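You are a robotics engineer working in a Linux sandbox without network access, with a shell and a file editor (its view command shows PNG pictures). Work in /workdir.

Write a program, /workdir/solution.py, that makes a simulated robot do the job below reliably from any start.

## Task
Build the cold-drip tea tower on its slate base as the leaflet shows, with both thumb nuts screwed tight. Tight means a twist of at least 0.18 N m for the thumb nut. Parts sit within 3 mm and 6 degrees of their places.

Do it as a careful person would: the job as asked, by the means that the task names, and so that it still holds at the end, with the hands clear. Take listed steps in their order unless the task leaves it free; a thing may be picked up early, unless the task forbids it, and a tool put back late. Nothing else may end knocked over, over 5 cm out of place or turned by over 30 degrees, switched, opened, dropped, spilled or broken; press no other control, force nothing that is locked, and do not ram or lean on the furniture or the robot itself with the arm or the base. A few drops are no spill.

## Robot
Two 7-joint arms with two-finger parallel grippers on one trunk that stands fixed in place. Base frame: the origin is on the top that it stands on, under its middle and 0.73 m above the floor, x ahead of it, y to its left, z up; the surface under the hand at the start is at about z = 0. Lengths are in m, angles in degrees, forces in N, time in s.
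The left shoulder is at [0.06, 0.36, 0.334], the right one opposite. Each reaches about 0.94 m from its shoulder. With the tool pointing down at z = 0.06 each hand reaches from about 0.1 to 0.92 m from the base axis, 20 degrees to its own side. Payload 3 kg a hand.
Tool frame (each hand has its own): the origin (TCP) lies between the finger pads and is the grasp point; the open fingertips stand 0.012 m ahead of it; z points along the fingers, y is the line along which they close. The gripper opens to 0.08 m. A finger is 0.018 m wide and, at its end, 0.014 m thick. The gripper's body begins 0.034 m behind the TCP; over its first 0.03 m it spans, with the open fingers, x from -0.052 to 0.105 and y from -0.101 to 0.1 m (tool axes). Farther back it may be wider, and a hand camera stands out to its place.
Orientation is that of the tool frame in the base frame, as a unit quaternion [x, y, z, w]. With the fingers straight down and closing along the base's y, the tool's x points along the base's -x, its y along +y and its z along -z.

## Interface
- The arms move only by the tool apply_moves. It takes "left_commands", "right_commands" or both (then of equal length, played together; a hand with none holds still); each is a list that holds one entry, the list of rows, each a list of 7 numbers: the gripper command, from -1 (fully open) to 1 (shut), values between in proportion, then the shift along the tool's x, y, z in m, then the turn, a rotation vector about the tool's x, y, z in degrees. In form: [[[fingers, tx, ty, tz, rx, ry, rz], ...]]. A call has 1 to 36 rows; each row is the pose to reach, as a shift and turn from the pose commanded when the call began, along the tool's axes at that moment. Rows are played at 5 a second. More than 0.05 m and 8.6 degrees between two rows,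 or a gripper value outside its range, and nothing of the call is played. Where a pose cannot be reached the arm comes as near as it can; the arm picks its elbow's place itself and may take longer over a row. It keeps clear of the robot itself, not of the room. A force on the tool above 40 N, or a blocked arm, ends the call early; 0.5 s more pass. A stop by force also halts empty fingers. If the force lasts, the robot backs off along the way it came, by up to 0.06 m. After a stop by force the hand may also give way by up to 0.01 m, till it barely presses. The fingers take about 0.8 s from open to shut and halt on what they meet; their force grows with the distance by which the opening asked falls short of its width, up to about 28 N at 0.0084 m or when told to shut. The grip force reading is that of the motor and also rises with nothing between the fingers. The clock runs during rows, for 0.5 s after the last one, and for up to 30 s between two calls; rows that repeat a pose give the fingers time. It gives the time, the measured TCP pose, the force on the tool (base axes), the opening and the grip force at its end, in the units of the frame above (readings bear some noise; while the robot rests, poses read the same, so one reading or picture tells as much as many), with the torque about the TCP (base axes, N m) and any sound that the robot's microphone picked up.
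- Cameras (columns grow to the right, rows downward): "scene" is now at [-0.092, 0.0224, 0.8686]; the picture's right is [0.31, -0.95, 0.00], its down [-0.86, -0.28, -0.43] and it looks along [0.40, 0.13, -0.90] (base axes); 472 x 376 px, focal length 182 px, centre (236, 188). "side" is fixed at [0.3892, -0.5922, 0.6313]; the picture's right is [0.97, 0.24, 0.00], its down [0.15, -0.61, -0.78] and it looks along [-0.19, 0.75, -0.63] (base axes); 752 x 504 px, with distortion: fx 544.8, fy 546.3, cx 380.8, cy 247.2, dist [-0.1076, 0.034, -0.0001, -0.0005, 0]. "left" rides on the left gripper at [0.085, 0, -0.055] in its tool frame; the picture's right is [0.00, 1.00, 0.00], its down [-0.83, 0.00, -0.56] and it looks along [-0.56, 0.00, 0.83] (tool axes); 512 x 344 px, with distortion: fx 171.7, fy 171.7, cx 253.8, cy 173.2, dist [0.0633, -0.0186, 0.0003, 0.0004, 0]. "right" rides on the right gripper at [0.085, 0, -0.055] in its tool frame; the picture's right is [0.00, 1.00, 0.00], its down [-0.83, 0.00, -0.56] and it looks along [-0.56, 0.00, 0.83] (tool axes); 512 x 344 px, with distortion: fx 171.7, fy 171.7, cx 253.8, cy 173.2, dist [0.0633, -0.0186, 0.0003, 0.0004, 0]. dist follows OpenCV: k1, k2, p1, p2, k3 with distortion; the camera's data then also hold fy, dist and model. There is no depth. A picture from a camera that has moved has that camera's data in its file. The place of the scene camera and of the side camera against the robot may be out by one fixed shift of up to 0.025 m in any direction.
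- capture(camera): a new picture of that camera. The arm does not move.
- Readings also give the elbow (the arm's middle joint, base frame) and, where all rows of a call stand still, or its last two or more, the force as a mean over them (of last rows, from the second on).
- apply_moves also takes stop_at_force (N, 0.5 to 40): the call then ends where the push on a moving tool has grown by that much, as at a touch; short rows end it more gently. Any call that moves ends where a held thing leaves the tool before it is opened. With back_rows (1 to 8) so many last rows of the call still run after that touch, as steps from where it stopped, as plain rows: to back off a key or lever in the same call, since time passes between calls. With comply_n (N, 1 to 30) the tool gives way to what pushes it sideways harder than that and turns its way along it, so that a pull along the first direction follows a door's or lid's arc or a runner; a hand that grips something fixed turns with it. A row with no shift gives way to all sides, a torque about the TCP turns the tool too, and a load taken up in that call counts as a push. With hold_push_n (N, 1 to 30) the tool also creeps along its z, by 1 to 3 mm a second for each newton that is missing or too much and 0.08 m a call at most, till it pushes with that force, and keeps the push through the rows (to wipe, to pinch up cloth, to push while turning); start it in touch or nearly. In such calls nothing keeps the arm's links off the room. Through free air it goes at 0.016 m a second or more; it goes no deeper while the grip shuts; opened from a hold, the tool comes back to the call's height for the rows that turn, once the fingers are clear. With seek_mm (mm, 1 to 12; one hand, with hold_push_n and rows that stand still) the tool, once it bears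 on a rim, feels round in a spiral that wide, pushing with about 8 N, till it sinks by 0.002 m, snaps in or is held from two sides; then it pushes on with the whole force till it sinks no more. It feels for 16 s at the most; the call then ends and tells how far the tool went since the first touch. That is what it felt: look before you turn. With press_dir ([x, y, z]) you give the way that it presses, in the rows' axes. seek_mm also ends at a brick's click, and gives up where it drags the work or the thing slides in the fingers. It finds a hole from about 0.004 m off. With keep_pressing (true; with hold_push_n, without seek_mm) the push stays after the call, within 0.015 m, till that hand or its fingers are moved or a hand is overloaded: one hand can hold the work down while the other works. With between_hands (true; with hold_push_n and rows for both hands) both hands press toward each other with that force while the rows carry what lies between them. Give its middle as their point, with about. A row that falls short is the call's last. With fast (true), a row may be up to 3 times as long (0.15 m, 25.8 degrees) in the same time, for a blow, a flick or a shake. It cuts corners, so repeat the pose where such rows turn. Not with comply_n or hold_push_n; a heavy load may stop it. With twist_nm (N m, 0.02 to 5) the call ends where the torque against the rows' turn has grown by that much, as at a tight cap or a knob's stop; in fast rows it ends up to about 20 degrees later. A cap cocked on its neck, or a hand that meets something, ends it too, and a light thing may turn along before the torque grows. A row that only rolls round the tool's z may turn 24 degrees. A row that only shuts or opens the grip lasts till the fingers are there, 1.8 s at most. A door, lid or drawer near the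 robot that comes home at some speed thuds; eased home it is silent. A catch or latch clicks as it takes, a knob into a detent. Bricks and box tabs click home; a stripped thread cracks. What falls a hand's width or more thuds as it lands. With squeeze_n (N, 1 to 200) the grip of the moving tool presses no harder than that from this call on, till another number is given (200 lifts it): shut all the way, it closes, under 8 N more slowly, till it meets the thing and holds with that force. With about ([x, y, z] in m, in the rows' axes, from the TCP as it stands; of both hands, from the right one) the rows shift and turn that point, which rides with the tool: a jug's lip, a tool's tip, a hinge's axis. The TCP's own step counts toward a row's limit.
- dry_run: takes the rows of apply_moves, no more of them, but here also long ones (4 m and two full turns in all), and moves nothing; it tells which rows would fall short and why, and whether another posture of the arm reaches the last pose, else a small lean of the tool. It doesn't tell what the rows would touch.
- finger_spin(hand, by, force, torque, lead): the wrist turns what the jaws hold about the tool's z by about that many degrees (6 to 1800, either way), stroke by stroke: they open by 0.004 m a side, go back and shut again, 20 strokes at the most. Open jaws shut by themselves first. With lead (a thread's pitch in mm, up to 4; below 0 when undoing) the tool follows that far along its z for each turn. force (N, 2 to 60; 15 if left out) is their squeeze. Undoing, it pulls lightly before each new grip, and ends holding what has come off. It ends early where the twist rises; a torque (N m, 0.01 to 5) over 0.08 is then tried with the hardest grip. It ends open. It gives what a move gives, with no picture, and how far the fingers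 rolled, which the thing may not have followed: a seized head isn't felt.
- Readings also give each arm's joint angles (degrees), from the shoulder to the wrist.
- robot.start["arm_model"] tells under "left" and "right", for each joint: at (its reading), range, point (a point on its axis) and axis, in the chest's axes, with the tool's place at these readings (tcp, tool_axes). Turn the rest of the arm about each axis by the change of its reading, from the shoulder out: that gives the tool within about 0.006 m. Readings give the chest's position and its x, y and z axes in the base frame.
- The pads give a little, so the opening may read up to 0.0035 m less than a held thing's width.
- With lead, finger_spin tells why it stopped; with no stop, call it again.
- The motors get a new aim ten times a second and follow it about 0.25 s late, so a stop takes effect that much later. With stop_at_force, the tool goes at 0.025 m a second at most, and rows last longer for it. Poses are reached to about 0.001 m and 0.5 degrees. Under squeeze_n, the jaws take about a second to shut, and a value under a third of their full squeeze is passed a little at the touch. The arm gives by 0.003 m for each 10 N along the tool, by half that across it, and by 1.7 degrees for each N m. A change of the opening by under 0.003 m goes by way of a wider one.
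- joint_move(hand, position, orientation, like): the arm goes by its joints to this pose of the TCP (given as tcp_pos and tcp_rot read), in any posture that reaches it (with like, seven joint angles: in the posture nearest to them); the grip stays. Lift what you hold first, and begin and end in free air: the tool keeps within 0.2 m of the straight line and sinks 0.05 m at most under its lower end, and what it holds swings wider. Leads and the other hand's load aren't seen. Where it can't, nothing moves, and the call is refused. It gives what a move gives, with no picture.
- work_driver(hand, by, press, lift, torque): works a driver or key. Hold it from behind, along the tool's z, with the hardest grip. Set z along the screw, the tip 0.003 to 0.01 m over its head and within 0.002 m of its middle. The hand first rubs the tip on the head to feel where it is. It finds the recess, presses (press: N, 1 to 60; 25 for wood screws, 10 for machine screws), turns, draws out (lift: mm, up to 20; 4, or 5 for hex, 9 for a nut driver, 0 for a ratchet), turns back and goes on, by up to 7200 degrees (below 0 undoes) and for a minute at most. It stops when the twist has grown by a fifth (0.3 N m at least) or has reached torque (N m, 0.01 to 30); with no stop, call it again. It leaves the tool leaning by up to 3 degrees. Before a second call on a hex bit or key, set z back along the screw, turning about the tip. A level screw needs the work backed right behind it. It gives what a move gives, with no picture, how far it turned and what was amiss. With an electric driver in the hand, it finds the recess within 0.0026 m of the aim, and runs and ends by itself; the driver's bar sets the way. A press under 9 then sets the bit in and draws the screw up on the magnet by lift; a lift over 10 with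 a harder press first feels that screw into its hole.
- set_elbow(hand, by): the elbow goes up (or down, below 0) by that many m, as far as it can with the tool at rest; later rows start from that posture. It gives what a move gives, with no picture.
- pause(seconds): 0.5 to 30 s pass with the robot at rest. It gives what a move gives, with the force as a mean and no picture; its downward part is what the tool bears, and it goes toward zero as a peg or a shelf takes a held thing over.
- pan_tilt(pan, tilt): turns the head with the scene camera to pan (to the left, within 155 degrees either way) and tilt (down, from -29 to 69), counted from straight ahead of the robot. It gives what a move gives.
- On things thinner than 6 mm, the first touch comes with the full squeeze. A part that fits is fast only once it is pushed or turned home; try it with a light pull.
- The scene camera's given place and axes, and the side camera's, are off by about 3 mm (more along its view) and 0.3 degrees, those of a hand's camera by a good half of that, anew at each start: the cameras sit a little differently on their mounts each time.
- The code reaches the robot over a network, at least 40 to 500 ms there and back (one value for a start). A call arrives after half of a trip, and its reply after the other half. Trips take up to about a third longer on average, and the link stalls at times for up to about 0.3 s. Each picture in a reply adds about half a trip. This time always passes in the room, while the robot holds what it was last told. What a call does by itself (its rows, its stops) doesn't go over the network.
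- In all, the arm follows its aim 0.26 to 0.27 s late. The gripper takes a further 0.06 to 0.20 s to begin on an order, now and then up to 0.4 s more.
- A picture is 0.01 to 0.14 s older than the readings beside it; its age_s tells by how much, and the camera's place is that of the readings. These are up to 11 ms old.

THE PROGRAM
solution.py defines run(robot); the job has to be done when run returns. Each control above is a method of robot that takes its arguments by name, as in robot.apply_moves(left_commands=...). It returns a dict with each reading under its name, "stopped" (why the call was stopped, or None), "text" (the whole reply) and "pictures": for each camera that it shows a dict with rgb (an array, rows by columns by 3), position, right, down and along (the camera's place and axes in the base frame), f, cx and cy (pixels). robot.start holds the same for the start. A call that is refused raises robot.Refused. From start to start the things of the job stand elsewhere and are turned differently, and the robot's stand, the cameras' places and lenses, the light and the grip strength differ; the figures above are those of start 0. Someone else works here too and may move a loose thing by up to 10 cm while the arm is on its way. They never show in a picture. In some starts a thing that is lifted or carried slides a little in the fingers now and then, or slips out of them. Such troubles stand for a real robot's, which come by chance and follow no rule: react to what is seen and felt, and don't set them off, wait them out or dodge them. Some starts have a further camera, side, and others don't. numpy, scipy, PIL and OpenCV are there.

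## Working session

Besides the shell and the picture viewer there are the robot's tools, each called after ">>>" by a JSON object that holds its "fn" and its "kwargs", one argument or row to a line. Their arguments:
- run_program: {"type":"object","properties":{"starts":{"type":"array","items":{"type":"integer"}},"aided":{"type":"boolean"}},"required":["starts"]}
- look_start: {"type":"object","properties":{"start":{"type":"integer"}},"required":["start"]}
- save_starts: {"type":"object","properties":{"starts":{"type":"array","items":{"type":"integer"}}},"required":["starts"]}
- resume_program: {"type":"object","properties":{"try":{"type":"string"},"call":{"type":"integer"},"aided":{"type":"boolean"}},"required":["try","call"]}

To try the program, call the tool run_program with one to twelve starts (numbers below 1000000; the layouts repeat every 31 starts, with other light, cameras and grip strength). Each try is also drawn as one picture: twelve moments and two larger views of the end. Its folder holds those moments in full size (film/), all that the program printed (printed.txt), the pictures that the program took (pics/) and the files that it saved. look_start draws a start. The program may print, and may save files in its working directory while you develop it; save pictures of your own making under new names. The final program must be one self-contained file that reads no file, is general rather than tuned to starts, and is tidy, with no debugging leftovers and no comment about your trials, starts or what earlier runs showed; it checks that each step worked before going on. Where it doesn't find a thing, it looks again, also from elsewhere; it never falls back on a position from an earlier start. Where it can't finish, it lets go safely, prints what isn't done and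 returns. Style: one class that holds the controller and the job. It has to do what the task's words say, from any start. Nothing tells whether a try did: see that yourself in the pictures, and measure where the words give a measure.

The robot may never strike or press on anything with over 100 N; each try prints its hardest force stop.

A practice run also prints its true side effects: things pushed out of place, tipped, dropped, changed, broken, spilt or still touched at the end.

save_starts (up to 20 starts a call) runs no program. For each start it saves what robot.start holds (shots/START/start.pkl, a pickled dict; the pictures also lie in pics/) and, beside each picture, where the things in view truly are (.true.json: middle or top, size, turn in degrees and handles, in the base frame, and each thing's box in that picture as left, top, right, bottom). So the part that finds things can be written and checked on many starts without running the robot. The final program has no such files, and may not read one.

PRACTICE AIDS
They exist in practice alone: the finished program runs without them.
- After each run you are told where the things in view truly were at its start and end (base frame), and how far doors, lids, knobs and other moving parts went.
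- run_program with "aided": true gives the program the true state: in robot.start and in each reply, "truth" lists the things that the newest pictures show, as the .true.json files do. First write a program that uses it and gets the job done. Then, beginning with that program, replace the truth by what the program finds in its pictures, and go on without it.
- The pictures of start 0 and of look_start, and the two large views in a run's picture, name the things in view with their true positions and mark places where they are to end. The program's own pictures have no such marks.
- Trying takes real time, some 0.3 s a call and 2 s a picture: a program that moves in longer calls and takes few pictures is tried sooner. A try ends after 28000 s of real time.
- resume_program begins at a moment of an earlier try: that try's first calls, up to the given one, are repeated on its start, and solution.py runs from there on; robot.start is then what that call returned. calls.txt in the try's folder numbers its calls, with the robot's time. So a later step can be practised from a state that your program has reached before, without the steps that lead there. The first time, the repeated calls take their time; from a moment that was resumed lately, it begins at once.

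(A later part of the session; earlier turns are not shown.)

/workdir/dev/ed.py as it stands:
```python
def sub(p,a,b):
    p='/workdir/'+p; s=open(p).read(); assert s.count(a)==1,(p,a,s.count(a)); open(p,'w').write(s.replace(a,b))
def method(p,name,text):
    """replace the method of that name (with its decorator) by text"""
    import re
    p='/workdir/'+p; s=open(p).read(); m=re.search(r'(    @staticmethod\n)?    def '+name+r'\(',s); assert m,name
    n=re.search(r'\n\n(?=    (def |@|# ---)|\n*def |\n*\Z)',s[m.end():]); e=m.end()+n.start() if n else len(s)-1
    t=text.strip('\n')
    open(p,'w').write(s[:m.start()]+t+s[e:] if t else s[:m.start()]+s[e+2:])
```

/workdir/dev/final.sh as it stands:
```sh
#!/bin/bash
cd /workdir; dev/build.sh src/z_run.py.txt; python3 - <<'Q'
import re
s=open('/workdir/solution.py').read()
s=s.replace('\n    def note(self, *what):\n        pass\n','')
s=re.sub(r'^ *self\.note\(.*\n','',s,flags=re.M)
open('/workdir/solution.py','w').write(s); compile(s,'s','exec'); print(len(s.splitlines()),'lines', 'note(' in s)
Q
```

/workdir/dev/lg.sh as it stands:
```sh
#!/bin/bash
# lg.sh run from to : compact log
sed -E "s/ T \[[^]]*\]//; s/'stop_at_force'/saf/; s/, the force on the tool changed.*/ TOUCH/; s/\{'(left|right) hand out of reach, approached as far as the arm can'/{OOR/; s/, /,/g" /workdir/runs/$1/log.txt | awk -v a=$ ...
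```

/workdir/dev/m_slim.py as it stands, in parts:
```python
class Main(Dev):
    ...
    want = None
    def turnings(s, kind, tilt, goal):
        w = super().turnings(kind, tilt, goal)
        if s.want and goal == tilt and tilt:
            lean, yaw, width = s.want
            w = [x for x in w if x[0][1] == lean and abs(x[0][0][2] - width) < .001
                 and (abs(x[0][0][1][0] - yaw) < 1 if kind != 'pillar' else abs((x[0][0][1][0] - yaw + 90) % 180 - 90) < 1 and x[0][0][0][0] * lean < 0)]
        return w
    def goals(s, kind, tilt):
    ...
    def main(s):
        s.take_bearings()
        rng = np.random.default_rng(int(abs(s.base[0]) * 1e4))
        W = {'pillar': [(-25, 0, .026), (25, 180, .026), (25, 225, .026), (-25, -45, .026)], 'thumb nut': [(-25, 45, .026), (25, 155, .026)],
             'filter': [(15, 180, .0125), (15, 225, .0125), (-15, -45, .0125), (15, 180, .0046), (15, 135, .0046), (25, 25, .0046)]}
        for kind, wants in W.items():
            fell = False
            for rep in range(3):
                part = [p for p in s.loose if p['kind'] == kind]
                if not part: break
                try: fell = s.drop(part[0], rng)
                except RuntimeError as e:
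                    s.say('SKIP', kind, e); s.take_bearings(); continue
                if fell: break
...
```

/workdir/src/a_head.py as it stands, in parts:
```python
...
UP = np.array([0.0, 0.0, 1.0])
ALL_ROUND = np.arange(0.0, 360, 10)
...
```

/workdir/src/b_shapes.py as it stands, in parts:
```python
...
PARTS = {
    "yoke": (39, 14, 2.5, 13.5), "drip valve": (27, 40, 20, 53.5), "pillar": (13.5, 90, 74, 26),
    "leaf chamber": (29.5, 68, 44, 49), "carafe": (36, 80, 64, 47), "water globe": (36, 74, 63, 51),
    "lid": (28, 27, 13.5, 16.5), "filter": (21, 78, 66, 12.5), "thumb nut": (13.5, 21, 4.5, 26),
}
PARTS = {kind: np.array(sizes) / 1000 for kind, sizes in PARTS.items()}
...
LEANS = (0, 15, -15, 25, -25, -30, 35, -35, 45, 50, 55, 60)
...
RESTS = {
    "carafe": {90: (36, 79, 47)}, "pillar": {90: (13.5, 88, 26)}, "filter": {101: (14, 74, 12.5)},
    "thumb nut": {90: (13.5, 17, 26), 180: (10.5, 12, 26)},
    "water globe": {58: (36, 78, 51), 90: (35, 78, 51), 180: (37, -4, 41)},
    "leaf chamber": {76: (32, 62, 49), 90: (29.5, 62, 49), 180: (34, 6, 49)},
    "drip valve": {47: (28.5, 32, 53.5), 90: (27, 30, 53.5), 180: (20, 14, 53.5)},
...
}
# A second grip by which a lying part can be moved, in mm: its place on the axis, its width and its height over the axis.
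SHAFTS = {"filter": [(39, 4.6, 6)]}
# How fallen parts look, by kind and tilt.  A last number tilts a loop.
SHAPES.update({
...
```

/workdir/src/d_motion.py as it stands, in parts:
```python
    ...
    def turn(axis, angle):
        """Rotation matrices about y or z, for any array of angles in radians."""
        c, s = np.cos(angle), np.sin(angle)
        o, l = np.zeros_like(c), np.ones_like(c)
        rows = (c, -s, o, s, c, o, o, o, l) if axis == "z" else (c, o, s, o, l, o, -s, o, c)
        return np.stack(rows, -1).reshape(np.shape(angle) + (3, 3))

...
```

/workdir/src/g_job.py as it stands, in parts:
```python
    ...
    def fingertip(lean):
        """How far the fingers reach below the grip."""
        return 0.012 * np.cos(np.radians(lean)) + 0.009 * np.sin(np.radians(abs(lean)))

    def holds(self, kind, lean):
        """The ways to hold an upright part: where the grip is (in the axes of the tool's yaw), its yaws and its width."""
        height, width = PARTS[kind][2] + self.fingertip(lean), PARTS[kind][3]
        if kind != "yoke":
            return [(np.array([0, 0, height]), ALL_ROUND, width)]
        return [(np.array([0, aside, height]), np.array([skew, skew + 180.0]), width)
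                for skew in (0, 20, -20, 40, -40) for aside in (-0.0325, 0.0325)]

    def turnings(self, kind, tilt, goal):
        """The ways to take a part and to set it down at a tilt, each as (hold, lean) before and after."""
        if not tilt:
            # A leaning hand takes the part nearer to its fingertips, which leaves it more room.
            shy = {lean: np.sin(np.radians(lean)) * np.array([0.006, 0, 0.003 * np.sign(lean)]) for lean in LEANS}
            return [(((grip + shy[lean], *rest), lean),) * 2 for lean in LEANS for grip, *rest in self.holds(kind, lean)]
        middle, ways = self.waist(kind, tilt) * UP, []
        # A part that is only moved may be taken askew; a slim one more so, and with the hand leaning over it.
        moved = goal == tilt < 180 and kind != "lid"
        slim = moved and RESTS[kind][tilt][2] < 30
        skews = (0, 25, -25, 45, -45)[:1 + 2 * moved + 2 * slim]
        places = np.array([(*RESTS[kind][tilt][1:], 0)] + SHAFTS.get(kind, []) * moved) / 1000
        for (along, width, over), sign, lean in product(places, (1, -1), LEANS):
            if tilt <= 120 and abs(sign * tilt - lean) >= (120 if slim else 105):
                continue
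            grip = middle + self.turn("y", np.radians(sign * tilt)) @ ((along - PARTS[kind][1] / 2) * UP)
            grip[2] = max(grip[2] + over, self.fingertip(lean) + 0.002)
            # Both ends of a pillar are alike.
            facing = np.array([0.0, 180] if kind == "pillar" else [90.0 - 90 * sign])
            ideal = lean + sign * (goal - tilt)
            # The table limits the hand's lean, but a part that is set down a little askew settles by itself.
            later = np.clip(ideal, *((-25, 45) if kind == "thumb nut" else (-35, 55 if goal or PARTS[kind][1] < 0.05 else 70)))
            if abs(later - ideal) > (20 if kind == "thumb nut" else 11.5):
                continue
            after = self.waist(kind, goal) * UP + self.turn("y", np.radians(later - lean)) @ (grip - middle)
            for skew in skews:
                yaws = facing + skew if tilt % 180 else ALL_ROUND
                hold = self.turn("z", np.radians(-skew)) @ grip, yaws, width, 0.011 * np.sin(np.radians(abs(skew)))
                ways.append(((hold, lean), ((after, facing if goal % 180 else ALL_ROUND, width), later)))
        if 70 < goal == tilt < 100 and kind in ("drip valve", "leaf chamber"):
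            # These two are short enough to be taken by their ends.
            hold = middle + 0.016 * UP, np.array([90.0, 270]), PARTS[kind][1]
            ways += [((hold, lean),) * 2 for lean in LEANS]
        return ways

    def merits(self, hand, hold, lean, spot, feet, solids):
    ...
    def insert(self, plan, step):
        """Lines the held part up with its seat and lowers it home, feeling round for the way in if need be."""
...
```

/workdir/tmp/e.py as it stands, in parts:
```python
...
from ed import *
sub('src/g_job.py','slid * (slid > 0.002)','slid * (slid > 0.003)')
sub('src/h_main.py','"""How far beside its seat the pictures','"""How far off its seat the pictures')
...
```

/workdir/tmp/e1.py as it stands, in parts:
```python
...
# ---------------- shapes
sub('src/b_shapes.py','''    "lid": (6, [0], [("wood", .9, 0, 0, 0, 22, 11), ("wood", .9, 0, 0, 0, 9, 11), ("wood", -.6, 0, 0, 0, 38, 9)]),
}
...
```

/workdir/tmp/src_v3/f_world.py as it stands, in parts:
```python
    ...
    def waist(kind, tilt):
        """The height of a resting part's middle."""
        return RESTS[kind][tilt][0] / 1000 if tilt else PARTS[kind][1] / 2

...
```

```bash
cd /workdir && export OMP_NUM_THREADS=1; python3 - <<'E'
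import sys; sys.path.insert(0,'dev')
from ed import *
sub('src/b_shapes.py','''# A second grip by which a lying part can be moved, in mm: its place on the axis, its width and its height over the axis.
SHAFTS = {"filter": [(39, 4.6, 6)]}
''','''# Where fingers that close askew on a lying part turn it straight and don't squeeze it out, in mm: the place on its axis,
# its width there, the grip's height over the axis, and how much wider the fingers must open at 45 degrees.
ASKEW = {"pillar": (45, 19, 0, 15), "filter": (39, 4.6, 6, 8), "thumb nut": (11, 26, 0, 4),
         "leaf chamber": (62, 49, 0, 6), "drip valve": (30, 53.5, 0, 6)}
''')
method('src/g_job.py','turnings','''
    def turnings(self, kind, tilt, goal):
        """The ways to take a part and to set it down at a tilt, each as (hold, lean) before and after."""
        if not tilt:
            # A leaning hand takes the part nearer to its fingertips, which leaves it more room.
            shy = {lean: np.sin(np.radians(lean)) * np.array([0.006, 0, 0.003 * np.sign(lean)]) for lean in LEANS}
            return [(((grip + shy[lean], *rest), lean),) * 2 for lean in LEANS for grip, *rest in self.holds(kind, lean)]
        middle, ways = self.waist(kind, tilt) * UP, []
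        # A part that is only moved may be taken askew; a slim one more so, and with the hand leaning over it.
        slim = goal == tilt and RESTS[kind][tilt][2] < 30
        skews = (25, -25) + (0, 45, -45) * slim if goal == tilt < 180 and kind in ASKEW else ()
        places = [((*RESTS[kind][tilt][1:], 0, 0), 0)] + [(ASKEW[kind], skew) for skew in skews]
        for (place, skew), sign, lean in product(places, (1, -1), LEANS):
            if tilt <= 120 and abs(sign * tilt - lean) >= (120 if slim else 105):
                continue
            along, width, over, wider = np.array(place) / 1000
            grip = middle + self.turn("y", np.radians(sign * tilt)) @ ((along - PARTS[kind][1] / 2) * UP)
            grip[2] = max(grip[2] + over, self.fingertip(lean) + 0.002)
            # Both ends of a pillar are alike.
            facing = np.array([0.0, 180] if kind == "pillar" else [90.0 - 90 * sign])
            ideal = lean + sign * (goal - tilt)
            # The table limits the hand's lean, but a part that is set down a little askew settles by itself.
            later = np.clip(ideal, *((-25, 45) if kind == "thumb nut" else (-35, 55 if goal or PARTS[kind][1] < 0.05 else 70)))
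            if abs(later - ideal) > (20 if kind == "thumb nut" else 11.5):
                continue
            after = self.waist(kind, goal) * UP + self.turn("y", np.radians(later - lean)) @ (grip - middle)
            yaws = facing + skew if tilt % 180 else ALL_ROUND
            hold = self.turn("z", np.radians(-skew)) @ grip, yaws, width, wider * abs(skew) / 45
            ways.append(((hold, lean), ((after, facing if goal % 180 else ALL_ROUND, width), later)))
        if 70 < goal == tilt < 100 and kind in ("drip valve", "leaf chamber"):
            # These two are short enough to be taken by their ends.
            hold = middle + 0.016 * UP, np.array([90.0, 270]), PARTS[kind][1]
            ways += [((hold, lean),) * 2 for lean in LEANS]
        return ways
''')
s=open('dev/m_slim.py').read()
a=s.index('            lean, yaw, width = s.want'); b=s.index('        return w')
s=s[:a]+'''            lean, skew = s.want
            w = [x for x in w if abs(x[0][1]) == lean and abs(abs((x[0][0][1][0] + 90) % 180 - 90) - skew) < 1]
'''+s[b:]
a=s.index("        W = {"); b=s.index("        for kind, wants")
s=s[:a]+'''        W = {'pillar': [(0, 45), (25, 45), (15, 25), (15, 45)], 'thumb nut': [(0, 45), (25, 45), (15, 25)],
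             ('leaf chamber' if s.base[0] > .28 else 'drip valve'): [(0, 25), (15, 25)]}
'''+s[b:]
open('dev/m_slim.py','w').write(s)
E
dev/build.sh dev/harness.py dev/m_slim.py;  (timeout 500 python3 tmp/fall5.py 12 100 pillar > tmp/f5a.txt 2>&1 &) ; (timeout 500 python3 tmp/fall5.py 11 100 filter > tmp/f5b.txt 2>&1 &)
```

```text
(no output)
```

>>> {"fn": "run_program", "kwargs": {
  "starts": [1,8,14],
  "aided": true
}}

```text
start 1: the program ran to its end; ended at 1602 s after 661 calls; force stops 0; side effects: none; picture: runs/059_start1/film.png
truly, at the start (base frame, m): slate base middle [0.296, 0.108, 0.07], turned 90.0 degrees; carafe middle [0.121, 0.073, 0.04], turned 7.0 degrees; pillar middle [0.328, -0.049, 0.045], turned 52.0 degrees; pillar middle [0.239, -0.243, 0.045], turned 56.0 degrees; yoke middle [0.229, 0.446, 0.007], turned -100.0 degrees; leaf chamber middle [0.413, 0.025, 0.034], turned -135.0 degrees; filter middle [0.095, 0.207, 0.039], turned 161.0 degrees; drip valve middle [0.235, -0.16, 0.02], turned -64.0 degrees; water globe middle [0.35, -0.156, 0.037], turned -148.0 degrees; globe lid middle [0.498, -0.177, 0.014], turned 94.0 degrees; thumb nut middle [0.194, 0.12, 0.011], turned 116.0 degrees; thumb nut middle [0.122, -0.18, 0.011], turned 64.0 degrees; leaflet middle [0.587, 0.11, 0.133], turned -91.0 degrees
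truly, at the end (base frame, m): slate base middle [0.296, 0.108, 0.07], turned 90.0 degrees; carafe middle [0.121, 0.073, 0.04], turned 7.0 degrees; pillar middle [0.328, -0.049, 0.045], turned 52.0 degrees; pillar middle [0.441, 0.561, 0.045], turned -146.0 degrees; yoke middle [0.229, 0.446, 0.007], turned -100.0 degrees; leaf chamber middle [0.443, -0.398, 0.034], turned -107.0 degrees; filter middle [0.095, 0.207, 0.039], turned 161.0 degrees; drip valve middle [0.235, -0.16, 0.02], turned -64.0 degrees; water globe middle [0.35, -0.156, 0.037], turned -148.0 degrees; globe lid middle [0.498, -0.177, 0.014], turned 94.0 degrees; thumb nut middle [0.579, 0.505, 0.011], turned 45.0 degrees; thumb nut middle [0.122, -0.18, 0.011], turned 64.0 degrees
built 0 cpu 77

start 8: the program ran to its end; ended at 1150 s after 465 calls; force stops 0; side effects: none; picture: runs/059_start8/film.png
truly, at the start (base frame, m): slate base middle [0.293, 0.034, 0.07], turned -178.0 degrees; carafe middle [0.327, 0.173, 0.04], turned 154.0 degrees; pillar middle [0.47, 0.094, 0.045], turned -178.0 degrees; pillar middle [0.125, 0.018, 0.045], turned 172.0 degrees; yoke middle [0.453, 0.308, 0.007], turned -96.0 degrees; leaf chamber middle [0.124, 0.151, 0.034], turned -109.0 degrees; filter middle [0.213, 0.237, 0.039], turned 165.0 degrees; drip valve middle [0.311, -0.154, 0.02], turned -176.0 degrees; water globe middle [0.486, -0.2, 0.037], turned -96.0 degrees; globe lid middle [0.304, -0.312, 0.014], turned 11.0 degrees; thumb nut middle [0.216, 0.317, 0.011], turned -77.0 degrees; thumb nut middle [0.447, 0.048, 0.011], turned 73.0 degrees; leaflet middle [0.645, 0.081, 0.133], turned -89.0 degrees
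truly, at the end (base frame, m): slate base middle [0.293, 0.034, 0.07], turned -178.0 degrees; carafe middle [0.327, 0.173, 0.04], turned 154.0 degrees; pillar middle [0.577, -0.397, 0.045], turned 15.0 degrees; pillar middle [0.125, 0.018, 0.045], turned 172.0 degrees; yoke middle [0.453, 0.308, 0.007], turned -96.0 degrees; leaf chamber middle [0.521, 0.562, 0.034], turned 153.0 degrees; filter middle [0.213, 0.237, 0.039], turned 165.0 degrees; drip valve middle [0.311, -0.154, 0.02], turned -176.0 degrees; water globe middle [0.486, -0.2, 0.037], turned -96.0 degrees; globe lid middle [0.304, -0.312, 0.014], turned 11.0 degrees; thumb nut middle [0.42, 0.485, 0.011], turned 174.0 degrees; thumb nut middle [0.447, 0.048, 0.011], turned 73.0 degrees
built 0 cpu 66

start 14: the program ran to its end; ended at 1056 s after 421 calls; force stops 0; side effects: none; picture: runs/059_start14/film.png
truly, at the start (base frame, m): slate base middle [0.25, 0.099, 0.07], turned 160.0 degrees; carafe middle [0.179, 0.469, 0.04], turned -25.0 degrees; pillar middle [0.283, 0.245, 0.045], turned -87.0 degrees; pillar middle [0.137, -0.099, 0.045], turned -52.0 degrees; yoke middle [0.449, 0.264, 0.007], turned -82.0 degrees; leaf chamber middle [0.337, 0.317, 0.034], turned 64.0 degrees; filter middle [0.257, -0.184, 0.039], turned -111.0 degrees; drip valve middle [0.586, -0.163, 0.02], turned -33.0 degrees; water globe middle [0.414, -0.068, 0.037], turned -103.0 degrees; globe lid middle [0.432, -0.166, 0.014], turned -28.0 degrees; thumb nut middle [0.339, 0.227, 0.011], turned 44.0 degrees; thumb nut middle [0.359, -0.272, 0.011], turned -18.0 degrees; leaflet middle [0.643, 0.107, 0.133], turned -91.0 degrees
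truly, at the end (base frame, m): slate base middle [0.25, 0.099, 0.07], turned 160.0 degrees; carafe middle [0.179, 0.469, 0.04], turned -25.0 degrees; pillar middle [0.573, -0.405, 0.045], turned -149.0 degrees; pillar middle [0.137, -0.099, 0.045], turned -52.0 degrees; yoke middle [0.449, 0.264, 0.007], turned -82.0 degrees; leaf chamber middle [0.337, 0.317, 0.034], turned 64.0 degrees; filter middle [0.257, -0.184, 0.039], turned -111.0 degrees; drip valve middle [0.399, -0.125, 0.022], turned 21.0 degrees; water globe middle [0.501, -0.3, 0.037], turned -134.0 degrees; globe lid middle [0.432, -0.165, 0.014], turned -28.0 degrees; thumb nut middle [0.424, 0.523, 0.011], turned 105.0 degrees; thumb nut middle [0.359, -0.272, 0.011], turned -18.0 degrees
built 0 cpu 62
```

```bash
cd /workdir && cp tmp/final_3.py solution.py; for n in 1 8 14; do echo == $n; W=130 dev/lg.sh 059_start$n | grep -E "WANT|MOVED OK|SETBACK|SKIP|LANDED|EXC|squeeze|EXAMINED" | sed -E 's/\{.squeeze_n.: 200\} p \[[^]]*\]//; s/ q \[.*//'; done; cat tmp/f5a.txt tmp/f5b.txt
```

```text
== 1
  62  163.4     l 1r  [-89.9,-24.9] F [0.7,0.9,-0.5] w 0.0263 23.4
  74  191.1 LANDED pillar [0.319,0.261,0.014] 90
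 111  267.6 EXAMINED pillar 90 [ 0.3182  0.2606 70.0993] err [-0.8,-0.4] z [-0.004,0.031] tilt 90
 111  267.6 WANT pillar (0,45) True
 118  277.3     r 1r  [115.1,0.2] F [0.2,0.3,0.8] w 0.0188 22.7
 124  297.2 SETBACK the pillar slipped out of the fingers
 167  399.2 EXAMINED pillar 90 [ 0.4039 -0.3213 -2.4176] err [-1.1,0.7] z [-0.005,0.032] tilt 90
 167  399.2 WANT pillar (25,45) True
 186  456.2     l 1r  [132.6,25.0] F [1.0,-1.0,-0.3] w 0.0187 23.1
 195  487.5 MOVED OK
 205  500.2 EXAMINED pillar 90 [ 0.4541  0.5581 -0.4924] err [-0.9,-0.9] z [-0.004,0.031] tilt 90
 205  500.2 WANT pillar (15,25) True
 212  511.4     l 1r  [24.5,15.2] F [-0.1,0.8,-0.6] w 0.0188 22.9
 214  513.8 SETBACK the pillar slipped out of the fingers
 257  616.8 EXAMINED pillar 90 [ 0.4533  0.5597 24.9228] err [-1.7,-0.3] z [-0.002,0.03] tilt 90
 257  616.8 WANT pillar (15,45) True
 264  626.9     l 1r  [69.8,15.0] F [-0.6,-0.6,0.0] w 0.0193 23.0
 266  629.1 SETBACK the pillar slipped out of the fingers
 309  733.8 EXAMINED pillar 90 [ 0.4474  0.5527 64.3884] err [-0.6,-1.3] z [-0.003,0.03] tilt 90
 316  750.4     l 1r  [-115.6,-15.1] F [-0.5,-1.1,1.0] w 0.0256 22.5
 335  788.2 EXAMINED pillar 0 [0.4407 0.5611 0.0046] err [-0.3,0.1] z [0.0,0.09] tilt 180
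 348  825.8     r 1r  [160.1,-14.9] F [0.0,-0.4,-0.1] w 0.0257 23.0
 360  856.5 LANDED thumb nut [0.315,0.395,0.014] 90
 408  994.7 EXAMINED thumb nut 90 [  0.3147   0.3941 119.6582] err [-0.3,-0.9] z [-0.005,0.033] tilt 90
 408  994.7 WANT thumb nut (0,45) False
 408  994.7 WANT thumb nut (25,45) True
 416 1013.8     l 1r  [163.6,-25.0] F [0.9,-0.4,-0.2] w 0.028 23.0
 425 1043.8 MOVED OK
 435 1062.8 EXAMINED thumb nut 90 [   0.5781    0.4995 -133.7795] err [-0.9,-0.5] z [-0.006,0.032] tilt 90
 435 1062.8 WANT thumb nut (15,25) True
 443 1082.5     l 1r  [-111.9,14.9] F [0.1,-0.3,-0.7] w 0.0285 23.3
 451 1097.8 MOVED OK
 462 1122.4 EXAMINED thumb nut 90 [   0.5797    0.4996 -162.773 ] err [-0.3,-0.4] z [-0.006,0.032] tilt 90
 469 1133.6     l 1r  [21.0,-24.8] F [-0.8,0.4,-0.4] w 0.0258 23.1
 489 1189.0 EXAMINED thumb nut 0 [0.5779 0.5045 0.0225] err [-1.1,-0.5] z [0.0,0.021] tilt 0
 499 1209.6     l 1r  [-130.6,-14.8] F [0.3,-0.1,-0.3] w 0.0494 22.9
 511 1238.0 LANDED leaf chamber [0.403,0.236,0.034] 0
 520 1253.4     l 1r  [-110.5,-25.1] F [-0.4,-0.2,0.3] w 0.0492 23.2
 532 1281.1 LANDED leaf chamber [0.416,0.19,0.03] 90
 572 1403.2 EXAMINED leaf chamber 90 [  0.4148   0.1897 -69.4367] err [-1.2,-0.3] z [-0.011,0.071] tilt 90
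 572 1403.2 WANT leaf chamber (0,25) True
 585 1451.0     r 1r  [-46.7,-0.1] F [0.1,-0.9,-0.4] w 0.0523 22.7
 594 1476.0 MOVED OK
 604 1492.7 EXAMINED leaf chamber 90 [  0.436   -0.3903 -19.5833] err [-0.0,1.7] z [-0.011,0.07] tilt 90
 604 1492.7 WANT leaf chamber (15,25) True
 611 1504.0     r 1r  [6.2,15.0] F [0.1,0.2,0.3] w 0.0511 23.2
 619 1518.5 MOVED OK
 629 1534.4 EXAMINED leaf chamber 90 [  0.4344  -0.3919 -16.0794] err [0.4,1.1] z [-0.012,0.07] tilt 90
 637 1549.1     r 1r  [164.0,-14.7] F [-0.6,-0.9,-1.2] w 0.0488 22.7
 655 1586.5 EXAMINED leaf chamber 0 [ 0.4433 -0.3974  0.1819] err [0.3,0.6] z [0.0,0.068] tilt 0
== 8
  61  163.2     l 1r  [-79.9,-24.9] F [-0.4,0.3,0.3] w 0.0255 36.0
  72  187.3 LANDED pillar [0.259,0.381,0.014] 90
 106  268.2 EXAMINED pillar 90 [ 0.2577  0.3797 40.0444] err [-1.3,-1.3] z [-0.004,0.031] tilt 90
 106  268.2 WANT pillar (0,45) False
 106  268.2 WANT pillar (25,45) True
 114  287.9     r 1r  [-5.1,25.0] F [0.8,0.0,-0.4] w 0.0189 36.4
 124  320.3 MOVED OK
 134  333.4 EXAMINED pillar 90 [  0.5817  -0.4019 135.2232] err [-0.3,-0.9] z [-0.004,0.031] tilt 90
 134  333.4 WANT pillar (15,25) True
 141  345.5     r 1r  [-19.7,14.9] F [-0.4,-0.3,0.7] w 0.0189 35.6
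 149  361.6 MOVED OK
 159  376.1 EXAMINED pillar 90 [ 0.578  -0.4035  0.0382] err [-1.0,-0.5] z [-0.004,0.031] tilt 90
 159  376.1 WANT pillar (15,45) True
 166  389.2     r 1r  [-45.0,15.0] F [0.3,0.5,-0.4] w 0.019 36.4
 174  404.2 MOVED OK
 184  417.5 EXAMINED pillar 90 [  0.5801  -0.402  134.3831] err [0.1,-1.0] z [-0.003,0.03] tilt 90
 191  431.3     r 1r  [-45.8,-14.9] F [0.8,-0.4,-0.2] w 0.0253 36.3
 211  478.5 EXAMINED pillar 0 [ 0.5763 -0.3979  0.062 ] err [-0.7,-0.9] z [0.0,0.09] tilt 180
 223  505.2     r 1r  [119.8,-14.8] F [-0.1,0.6,0.5] w 0.0257 35.8
 239  549.7 LANDED thumb nut [0.279,0.453,0.011] 0
 255  596.2     l 1r  [-160.0,-24.7] F [0.0,0.4,-0.4] w 0.0265 35.9
 267  622.6 LANDED thumb nut [0.285,0.426,0.014] 90
 308  736.0 EXAMINED thumb nut 90 [ 0.2856  0.4251 19.829 ] err [0.6,-0.9] z [-0.001,0.028] tilt 90
 308  736.0 WANT thumb nut (0,45) False
 308  736.0 WANT thumb nut (25,45) False
 308  736.0 WANT thumb nut (15,25) False
 315  748.1     l 1r  [18.4,45.0] F [0.7,0.4,0.2] w 0.0262 35.9
 333  791.6 EXAMINED thumb nut 0 [0.4208 0.4847 0.0546] err [0.8,-0.3] z [0.0,0.021] tilt 0
 348  834.3     r 1r  [-179.9,-25.0] F [0.5,0.4,-0.8] w 0.0494 36.4
 360  867.3 LANDED leaf chamber [0.177,0.494,0.03] 90
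 406 1020.7 EXAMINED leaf chamber 90 [  0.1775   0.4936 139.9817] err [0.5,-0.4] z [-0.008,0.067] tilt 90
 406 1020.7 WANT leaf chamber (0,25) False
 406 1020.7 WANT leaf chamber (15,25) False
 413 1035.7     l 1r  [50.3,54.9] F [0.1,0.0,-0.1] w 0.0676 35.9
 431 1070.8 EXAMINED leaf chamber 90 [ 0.5274  0.5532 44.5921] err [0.4,0.2] z [-0.001,0.06] tilt 90
 439 1089.5     l 1r  [-137.4,-15.1] F [0.0,0.6,0.0] w 0.0494 36.4
 458 1135.8 EXAMINED leaf chamber 0 [0.5215 0.562  0.8181] err [0.5,-0.0] z [0.0,0.068] tilt 0
== 14
  68  193.8     r 1r  [80.5,-24.9] F [-0.3,-0.1,-0.5] w 0.0258 25.1
  79  216.2 LANDED pillar [0.477,-0.037,0.014] 90
 121  323.3 EXAMINED pillar 90 [  0.4758  -0.0379 101.0786] err [-1.2,-0.9] z [-0.003,0.03] tilt 90
 121  323.3 WANT pillar (0,45) False
 121  323.3 WANT pillar (25,45) False
 121  323.3 WANT pillar (15,25) False
 121  323.3 WANT pillar (15,45) False
 130  355.0     r 1r  [40.1,-0.0] F [-0.3,0.3,0.0] w 0.0509 24.7
 145  396.6     r 1r  [145.9,15.2] F [0.5,1.0,-0.7] w 0.0187 24.5
 163  433.0 EXAMINED pillar 90 [ 0.4011 -0.397  45.0102] err [-1.9,0.0] z [-0.003,0.03] tilt 90
 171  458.3     r 1r  [-134.9,45.0] F [-0.2,-1.3,-0.1] w 0.0255 25.0
 190  505.6 EXAMINED pillar 0 [ 0.5719 -0.4055  0.1058] err [-1.1,-0.5] z [0.0,0.09] tilt 180
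 204  545.5     l 1r  [140.0,-25.0] F [0.0,-0.3,0.4] w 0.0268 25.2
 216  577.5 LANDED thumb nut [0.418,-0.043,0.014] 90
 252  662.8 EXAMINED thumb nut 90 [ 0.4166 -0.0437 79.3807] err [-1.4,-0.7] z [-0.001,0.028] tilt 90
 252  662.8 WANT thumb nut (0,45) True
 259  673.8     r 1r  [123.8,0.1] F [-0.2,0.1,0.3] w 0.0284 24.8
 267  689.9 MOVED OK
 277  713.6 EXAMINED thumb nut 90 [ 0.427  -0.0204 90.5802] err [-1.0,-0.4] z [-0.005,0.032] tilt 90
 277  713.6 WANT thumb nut (25,45) True
 291  760.4     l 1r  [-41.2,25.0] F [0.3,-0.1,-0.4] w 0.028 24.7
 299  782.6 MOVED OK
 309  802.9 EXAMINED thumb nut 90 [  0.424    0.5241 131.4819] err [1.0,-0.9] z [-0.004,0.031] tilt 90
 309  802.9 WANT thumb nut (15,25) True
 316  816.5     l 1r  [-23.4,15.0] F [-0.7,-0.1,0.5] w 0.0287 25.0
 324  832.2 MOVED OK
 334  852.4 EXAMINED thumb nut 90 [  0.4197   0.5189 155.7956] err [0.7,-0.1] z [-0.004,0.032] tilt 90
 341  865.4     l 1r  [-26.2,-25.0] F [0.9,0.1,0.2] w 0.0264 25.1
 359  906.4 EXAMINED thumb nut 0 [ 0.4247  0.5231 -0.0335] err [0.7,0.1] z [0.0,0.021] tilt 0
 369  928.5     l 1r  [30.3,-24.9] F [0.4,-0.2,-0.2] w 0.0534 25.6
 380  952.1 LANDED drip valve [0.399,-0.125,0.022] 5
 416 1035.6 EXAMINED drip valve 0 [ 0.3978 -0.1244 -0.0037] err [-1.2,0.6] z [-0.001,0.045] tilt 5
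28 23 filter 101 [  0.22  -0.36 145.9 ] FAIL  take -1.56 4s
65 15 filter 101 [  0.24   0.33 228.7 ] FAIL  take 0.10 5s
['filter'] 98 of 100
```

```bash
cd /workdir && W=250 dev/lg.sh 059_start1 116 125 | grep -v -E "LIES|LEG"; W=250 dev/lg.sh 059_start1 210 215 | grep -v -E "LIES|LEG";  W=250 dev/lg.sh 059_start1 262 267 | grep -v -E "LIES|LEG"; grep -l "slipped" runs/*_start1/printed.txt runs/*_start1/log.txt; ls -d runs/*_start1; cat tmp/f5a.txt
```

```text
 116  275.1     r 10r {saf: 3} p [317.6,259.6,14.6] [115.1,0.2] F [0.0,0.0,0.5] w 0.0541 0.0 q [67,48,1,96,-1,36,-47]  
 117  275.9     r 1r  p [317.5,259.7,14.7] [115.1,0.2] F [-0.6,-0.1,0.5] w 0.0541 0.1 q [67,48,1,96,-1,36,-47]  
 118  277.3     r 1r {'squeeze_n': 200} p [317.5,259.7,14.7] [115.1,0.2] F [0.2,0.3,0.8] w 0.0188 22.7 q [67,48,1,96,-1,36,-47]  
 120  279.5     r 7r  p [317.8,260.3,113.4] [115.1,0.2] F [0.0,-0.7,0.2] w 0.0188 23.1 q [67,37,0,98,0,45,-48]  
 121  287.6     r 36r  p [508.2,-247.9,260.3] [31.3,-0.2] F [0.1,0.5,0.9] w 0.0188 22.8 q [40,-10,-26,141,-6,49,-13]  
 122  292.7     r 22r  p [441.0,-400.2,113.8] [0.1,-0.0] F [0.5,0.8,0.4] w 0.0188 23.0 q [29,0,-35,159,0,21,-6]  
 123  294.5     r joint_move  p [439.5,-399.8,114.6] [0.1,-0.0] F [0.7,-0.7,0.4] w 0.0188 23.2 q [29,-1,-35,160,-1,21,-5]  
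 124  297.2     r 10r  p [440.8,-400.9,263.9] [0.1,-0.0] F [-0.3,0.5,-0.6] w 0.0 18.1 q [22,-26,-28,154,-16,51,6]  {'heard': 'thud'}
 124  297.2 SETBACK the pillar slipped out of the fingers
 124  297.2 MARK recover
 125  298.2     r 1r  p [440.8,-400.9,263.8] [0.1,-0.0] F [-0.3,0.0,-0.7] w 0.014 0.1 q [22,-26,-28,154,-16,51,6]  
 210  509.3     l 10r {saf: 3} p [454.5,558.6,15.5] [24.5,15.2] F [-0.2,0.1,0.5] w 0.0477 0.0 q [-26,27,-1,136,0,33,-2]  
 211  510.1     l 1r  p [454.4,558.6,15.7] [24.5,15.2] F [-0.1,0.7,0.1] w 0.0477 0.1 q [-26,27,-1,136,0,33,-2]  
 212  511.4     l 1r {'squeeze_n': 200} p [454.4,558.6,15.6] [24.5,15.2] F [-0.1,0.8,-0.6] w 0.0188 22.9 q [-26,27,-1,136,0,33,-2]  
 214  513.8     l 7r  p [451.8,558.7,112.9] [24.6,15.1] F [-0.2,-0.1,-0.1] w 0.0 16.5 q [-26,12,-1,138,0,45,-2] stopped in row 7 (left hand): the held thing left the tool; the commanded pose is now the measu 
 214  513.8 SETBACK the pillar slipped out of the fingers
 214  513.8 MARK recover
 215  514.9     l 1r  p [451.8,558.8,112.8] [24.6,15.1] F [0.3,0.1,-0.6] w 0.014 0.2 q [-26,12,-1,138,0,45,-2]  
 262  624.4     l 10r {saf: 3} p [453.9,559.9,16.2] [69.8,15.0] F [-0.2,0.8,-1.0] w 0.0537 0.2 q [-32,26,3,138,18,29,25]  
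 263  625.3     l 1r  p [453.7,559.9,16.3] [69.8,15.0] F [0.6,1.1,-0.3] w 0.0537 0.1 q [-32,26,3,138,18,29,25]  
 264  626.9     l 1r {'squeeze_n': 200} p [453.8,559.9,16.3] [69.8,15.0] F [-0.6,-0.6,0.0] w 0.0193 23.0 q [-32,26,3,138,18,29,25]  
 266  629.1     l 7r  p [454.1,560.0,116.5] [69.8,15.0] F [0.0,-0.9,-0.3] w 0.0 17.8 q [-30,10,1,140,14,42,29]  
 266  629.1 SETBACK the pillar slipped out of the fingers
 266  629.1 MARK recover
 267  630.1     l 1r  p [454.2,560.0,116.4] [69.8,15.0] F [-0.1,-0.1,-0.2] w 0.0139 0.1 q [-30,10,1,140,14,42,29]  
runs/021_start1/printed.txt
runs/021_start1/log.txt
runs/059_start1/log.txt
runs/007_start1
runs/021_start1
runs/033_start1
runs/035_start1
runs/058_start1
runs/059_start1
```

```bash
cd /workdir && python3 - <<'E'
import sys; sys.path.insert(0,'dev')
from ed import *
sub('src/g_job.py','wider * abs(skew) / 45','wider * (abs(skew) + 15) / 60')
E
pkill -f fall5; dev/final.sh && cp solution.py tmp/final_4.py && diff tmp/final_3.py solution.py; python3 -m pyflakes solution.py 2>&1 | head; cat tmp/f5a.txt
```

```text
1667 lines False
1a2,3
> from itertools import product
> 
120a123,126
> # Where fingers that close askew on a lying part turn it straight and don't squeeze it out, in mm: the place on its axis,
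> # its width there, the grip's height over the axis, and how much wider the fingers must open at 45 degrees.
> ASKEW = {"pillar": (45, 19, 0, 15), "filter": (39, 4.6, 6, 8), "thumb nut": (11, 26, 0, 4),
>          "leaf chamber": (62, 49, 0, 6), "drip valve": (30, 53.5, 0, 6)}
338,339c344,345
<             part = self.held["part"]
<             if self.state[hand + "_gripper_force"] < 3 or self.state[hand + "_grip_width"] < self.held["plan"]["hold"][2] - 0.006:
---
>             part, least = self.held["part"], max(self.held["plan"]["hold"][2] - 0.006, 0.0007)
>             if self.state[hand + "_gripper_force"] < 3 or self.state[hand + "_grip_width"] < least:
1071,1074c1077,1086
<         along, width = (RESTS[kind][tilt][1] / 1000 - PARTS[kind][1] / 2) * UP, RESTS[kind][tilt][2] / 1000
<         for sign, lean in ((sign, lean) for sign in (1, -1) for lean in LEANS if tilt > 120 or abs(sign * tilt - lean) < 105):
<             grip = middle + self.turn("y", np.radians(sign * tilt)) @ along
<             grip[2] = max(grip[2], self.fingertip(lean) + 0.002)
---
>         # A part that is only moved may be taken askew; a slim one more so, and with the hand leaning over it.
>         slim = goal == tilt and RESTS[kind][tilt][2] < 30
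>         skews = (25, -25) + (0, 45, -45) * slim if goal == tilt < 180 and kind in ASKEW else ()
>         places = [((*RESTS[kind][tilt][1:], 0, 0), 0)] + [(ASKEW[kind], skew) for skew in skews]
>         for (place, skew), sign, lean in product(places, (1, -1), LEANS):
>             if tilt <= 120 and abs(sign * tilt - lean) >= (120 if slim else 105):
>                 continue
>             along, width, over, wider = np.array(place) / 1000
>             grip = middle + self.turn("y", np.radians(sign * tilt)) @ ((along - PARTS[kind][1] / 2) * UP)
>             grip[2] = max(grip[2] + over, self.fingertip(lean) + 0.002)
1083,1086c1095,1097
<             # A part that is only moved may be taken askew, a slim one more so.
<             for skew in (0, 25, -25, 45, -45)[:5 if width < 0.03 else 3] if goal == tilt < 180 and kind != "lid" else (0,):
<                 hold = self.turn("z", np.radians(-skew)) @ grip, facing + skew if tilt % 180 else ALL_ROUND, width
<                 ways.append(((hold, lean), ((after, facing if goal % 180 else ALL_ROUND, width), later)))
---
>             yaws = facing + skew if tilt % 180 else ALL_ROUND
>             hold = self.turn("z", np.radians(-skew)) @ grip, yaws, width, wider * (abs(skew) + 15) / 60
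>             ways.append(((hold, lean), ((after, facing if goal % 180 else ALL_ROUND, width), later)))
1113c1124,1125
<         return min(hold[2] + 0.02, 0.08)
---
>         """How wide the fingers open for a hold; one that is askew names what it needs beyond its width."""
>         return min(sum(hold[2:]) + 0.02, 0.08)
1157c1169
<         return sorted(ways, key=lambda way: 0.002 * abs(way[1]["lean"]) + 5 * abs(way[1]["hold"][0][1]) - way[0])
---
>         return sorted(ways, key=lambda way: 0.002 * abs(way[1]["lean"]) + 20 * sum(way[1]["hold"][3:]) - way[0])
python3.13: No module named pyflakes
```

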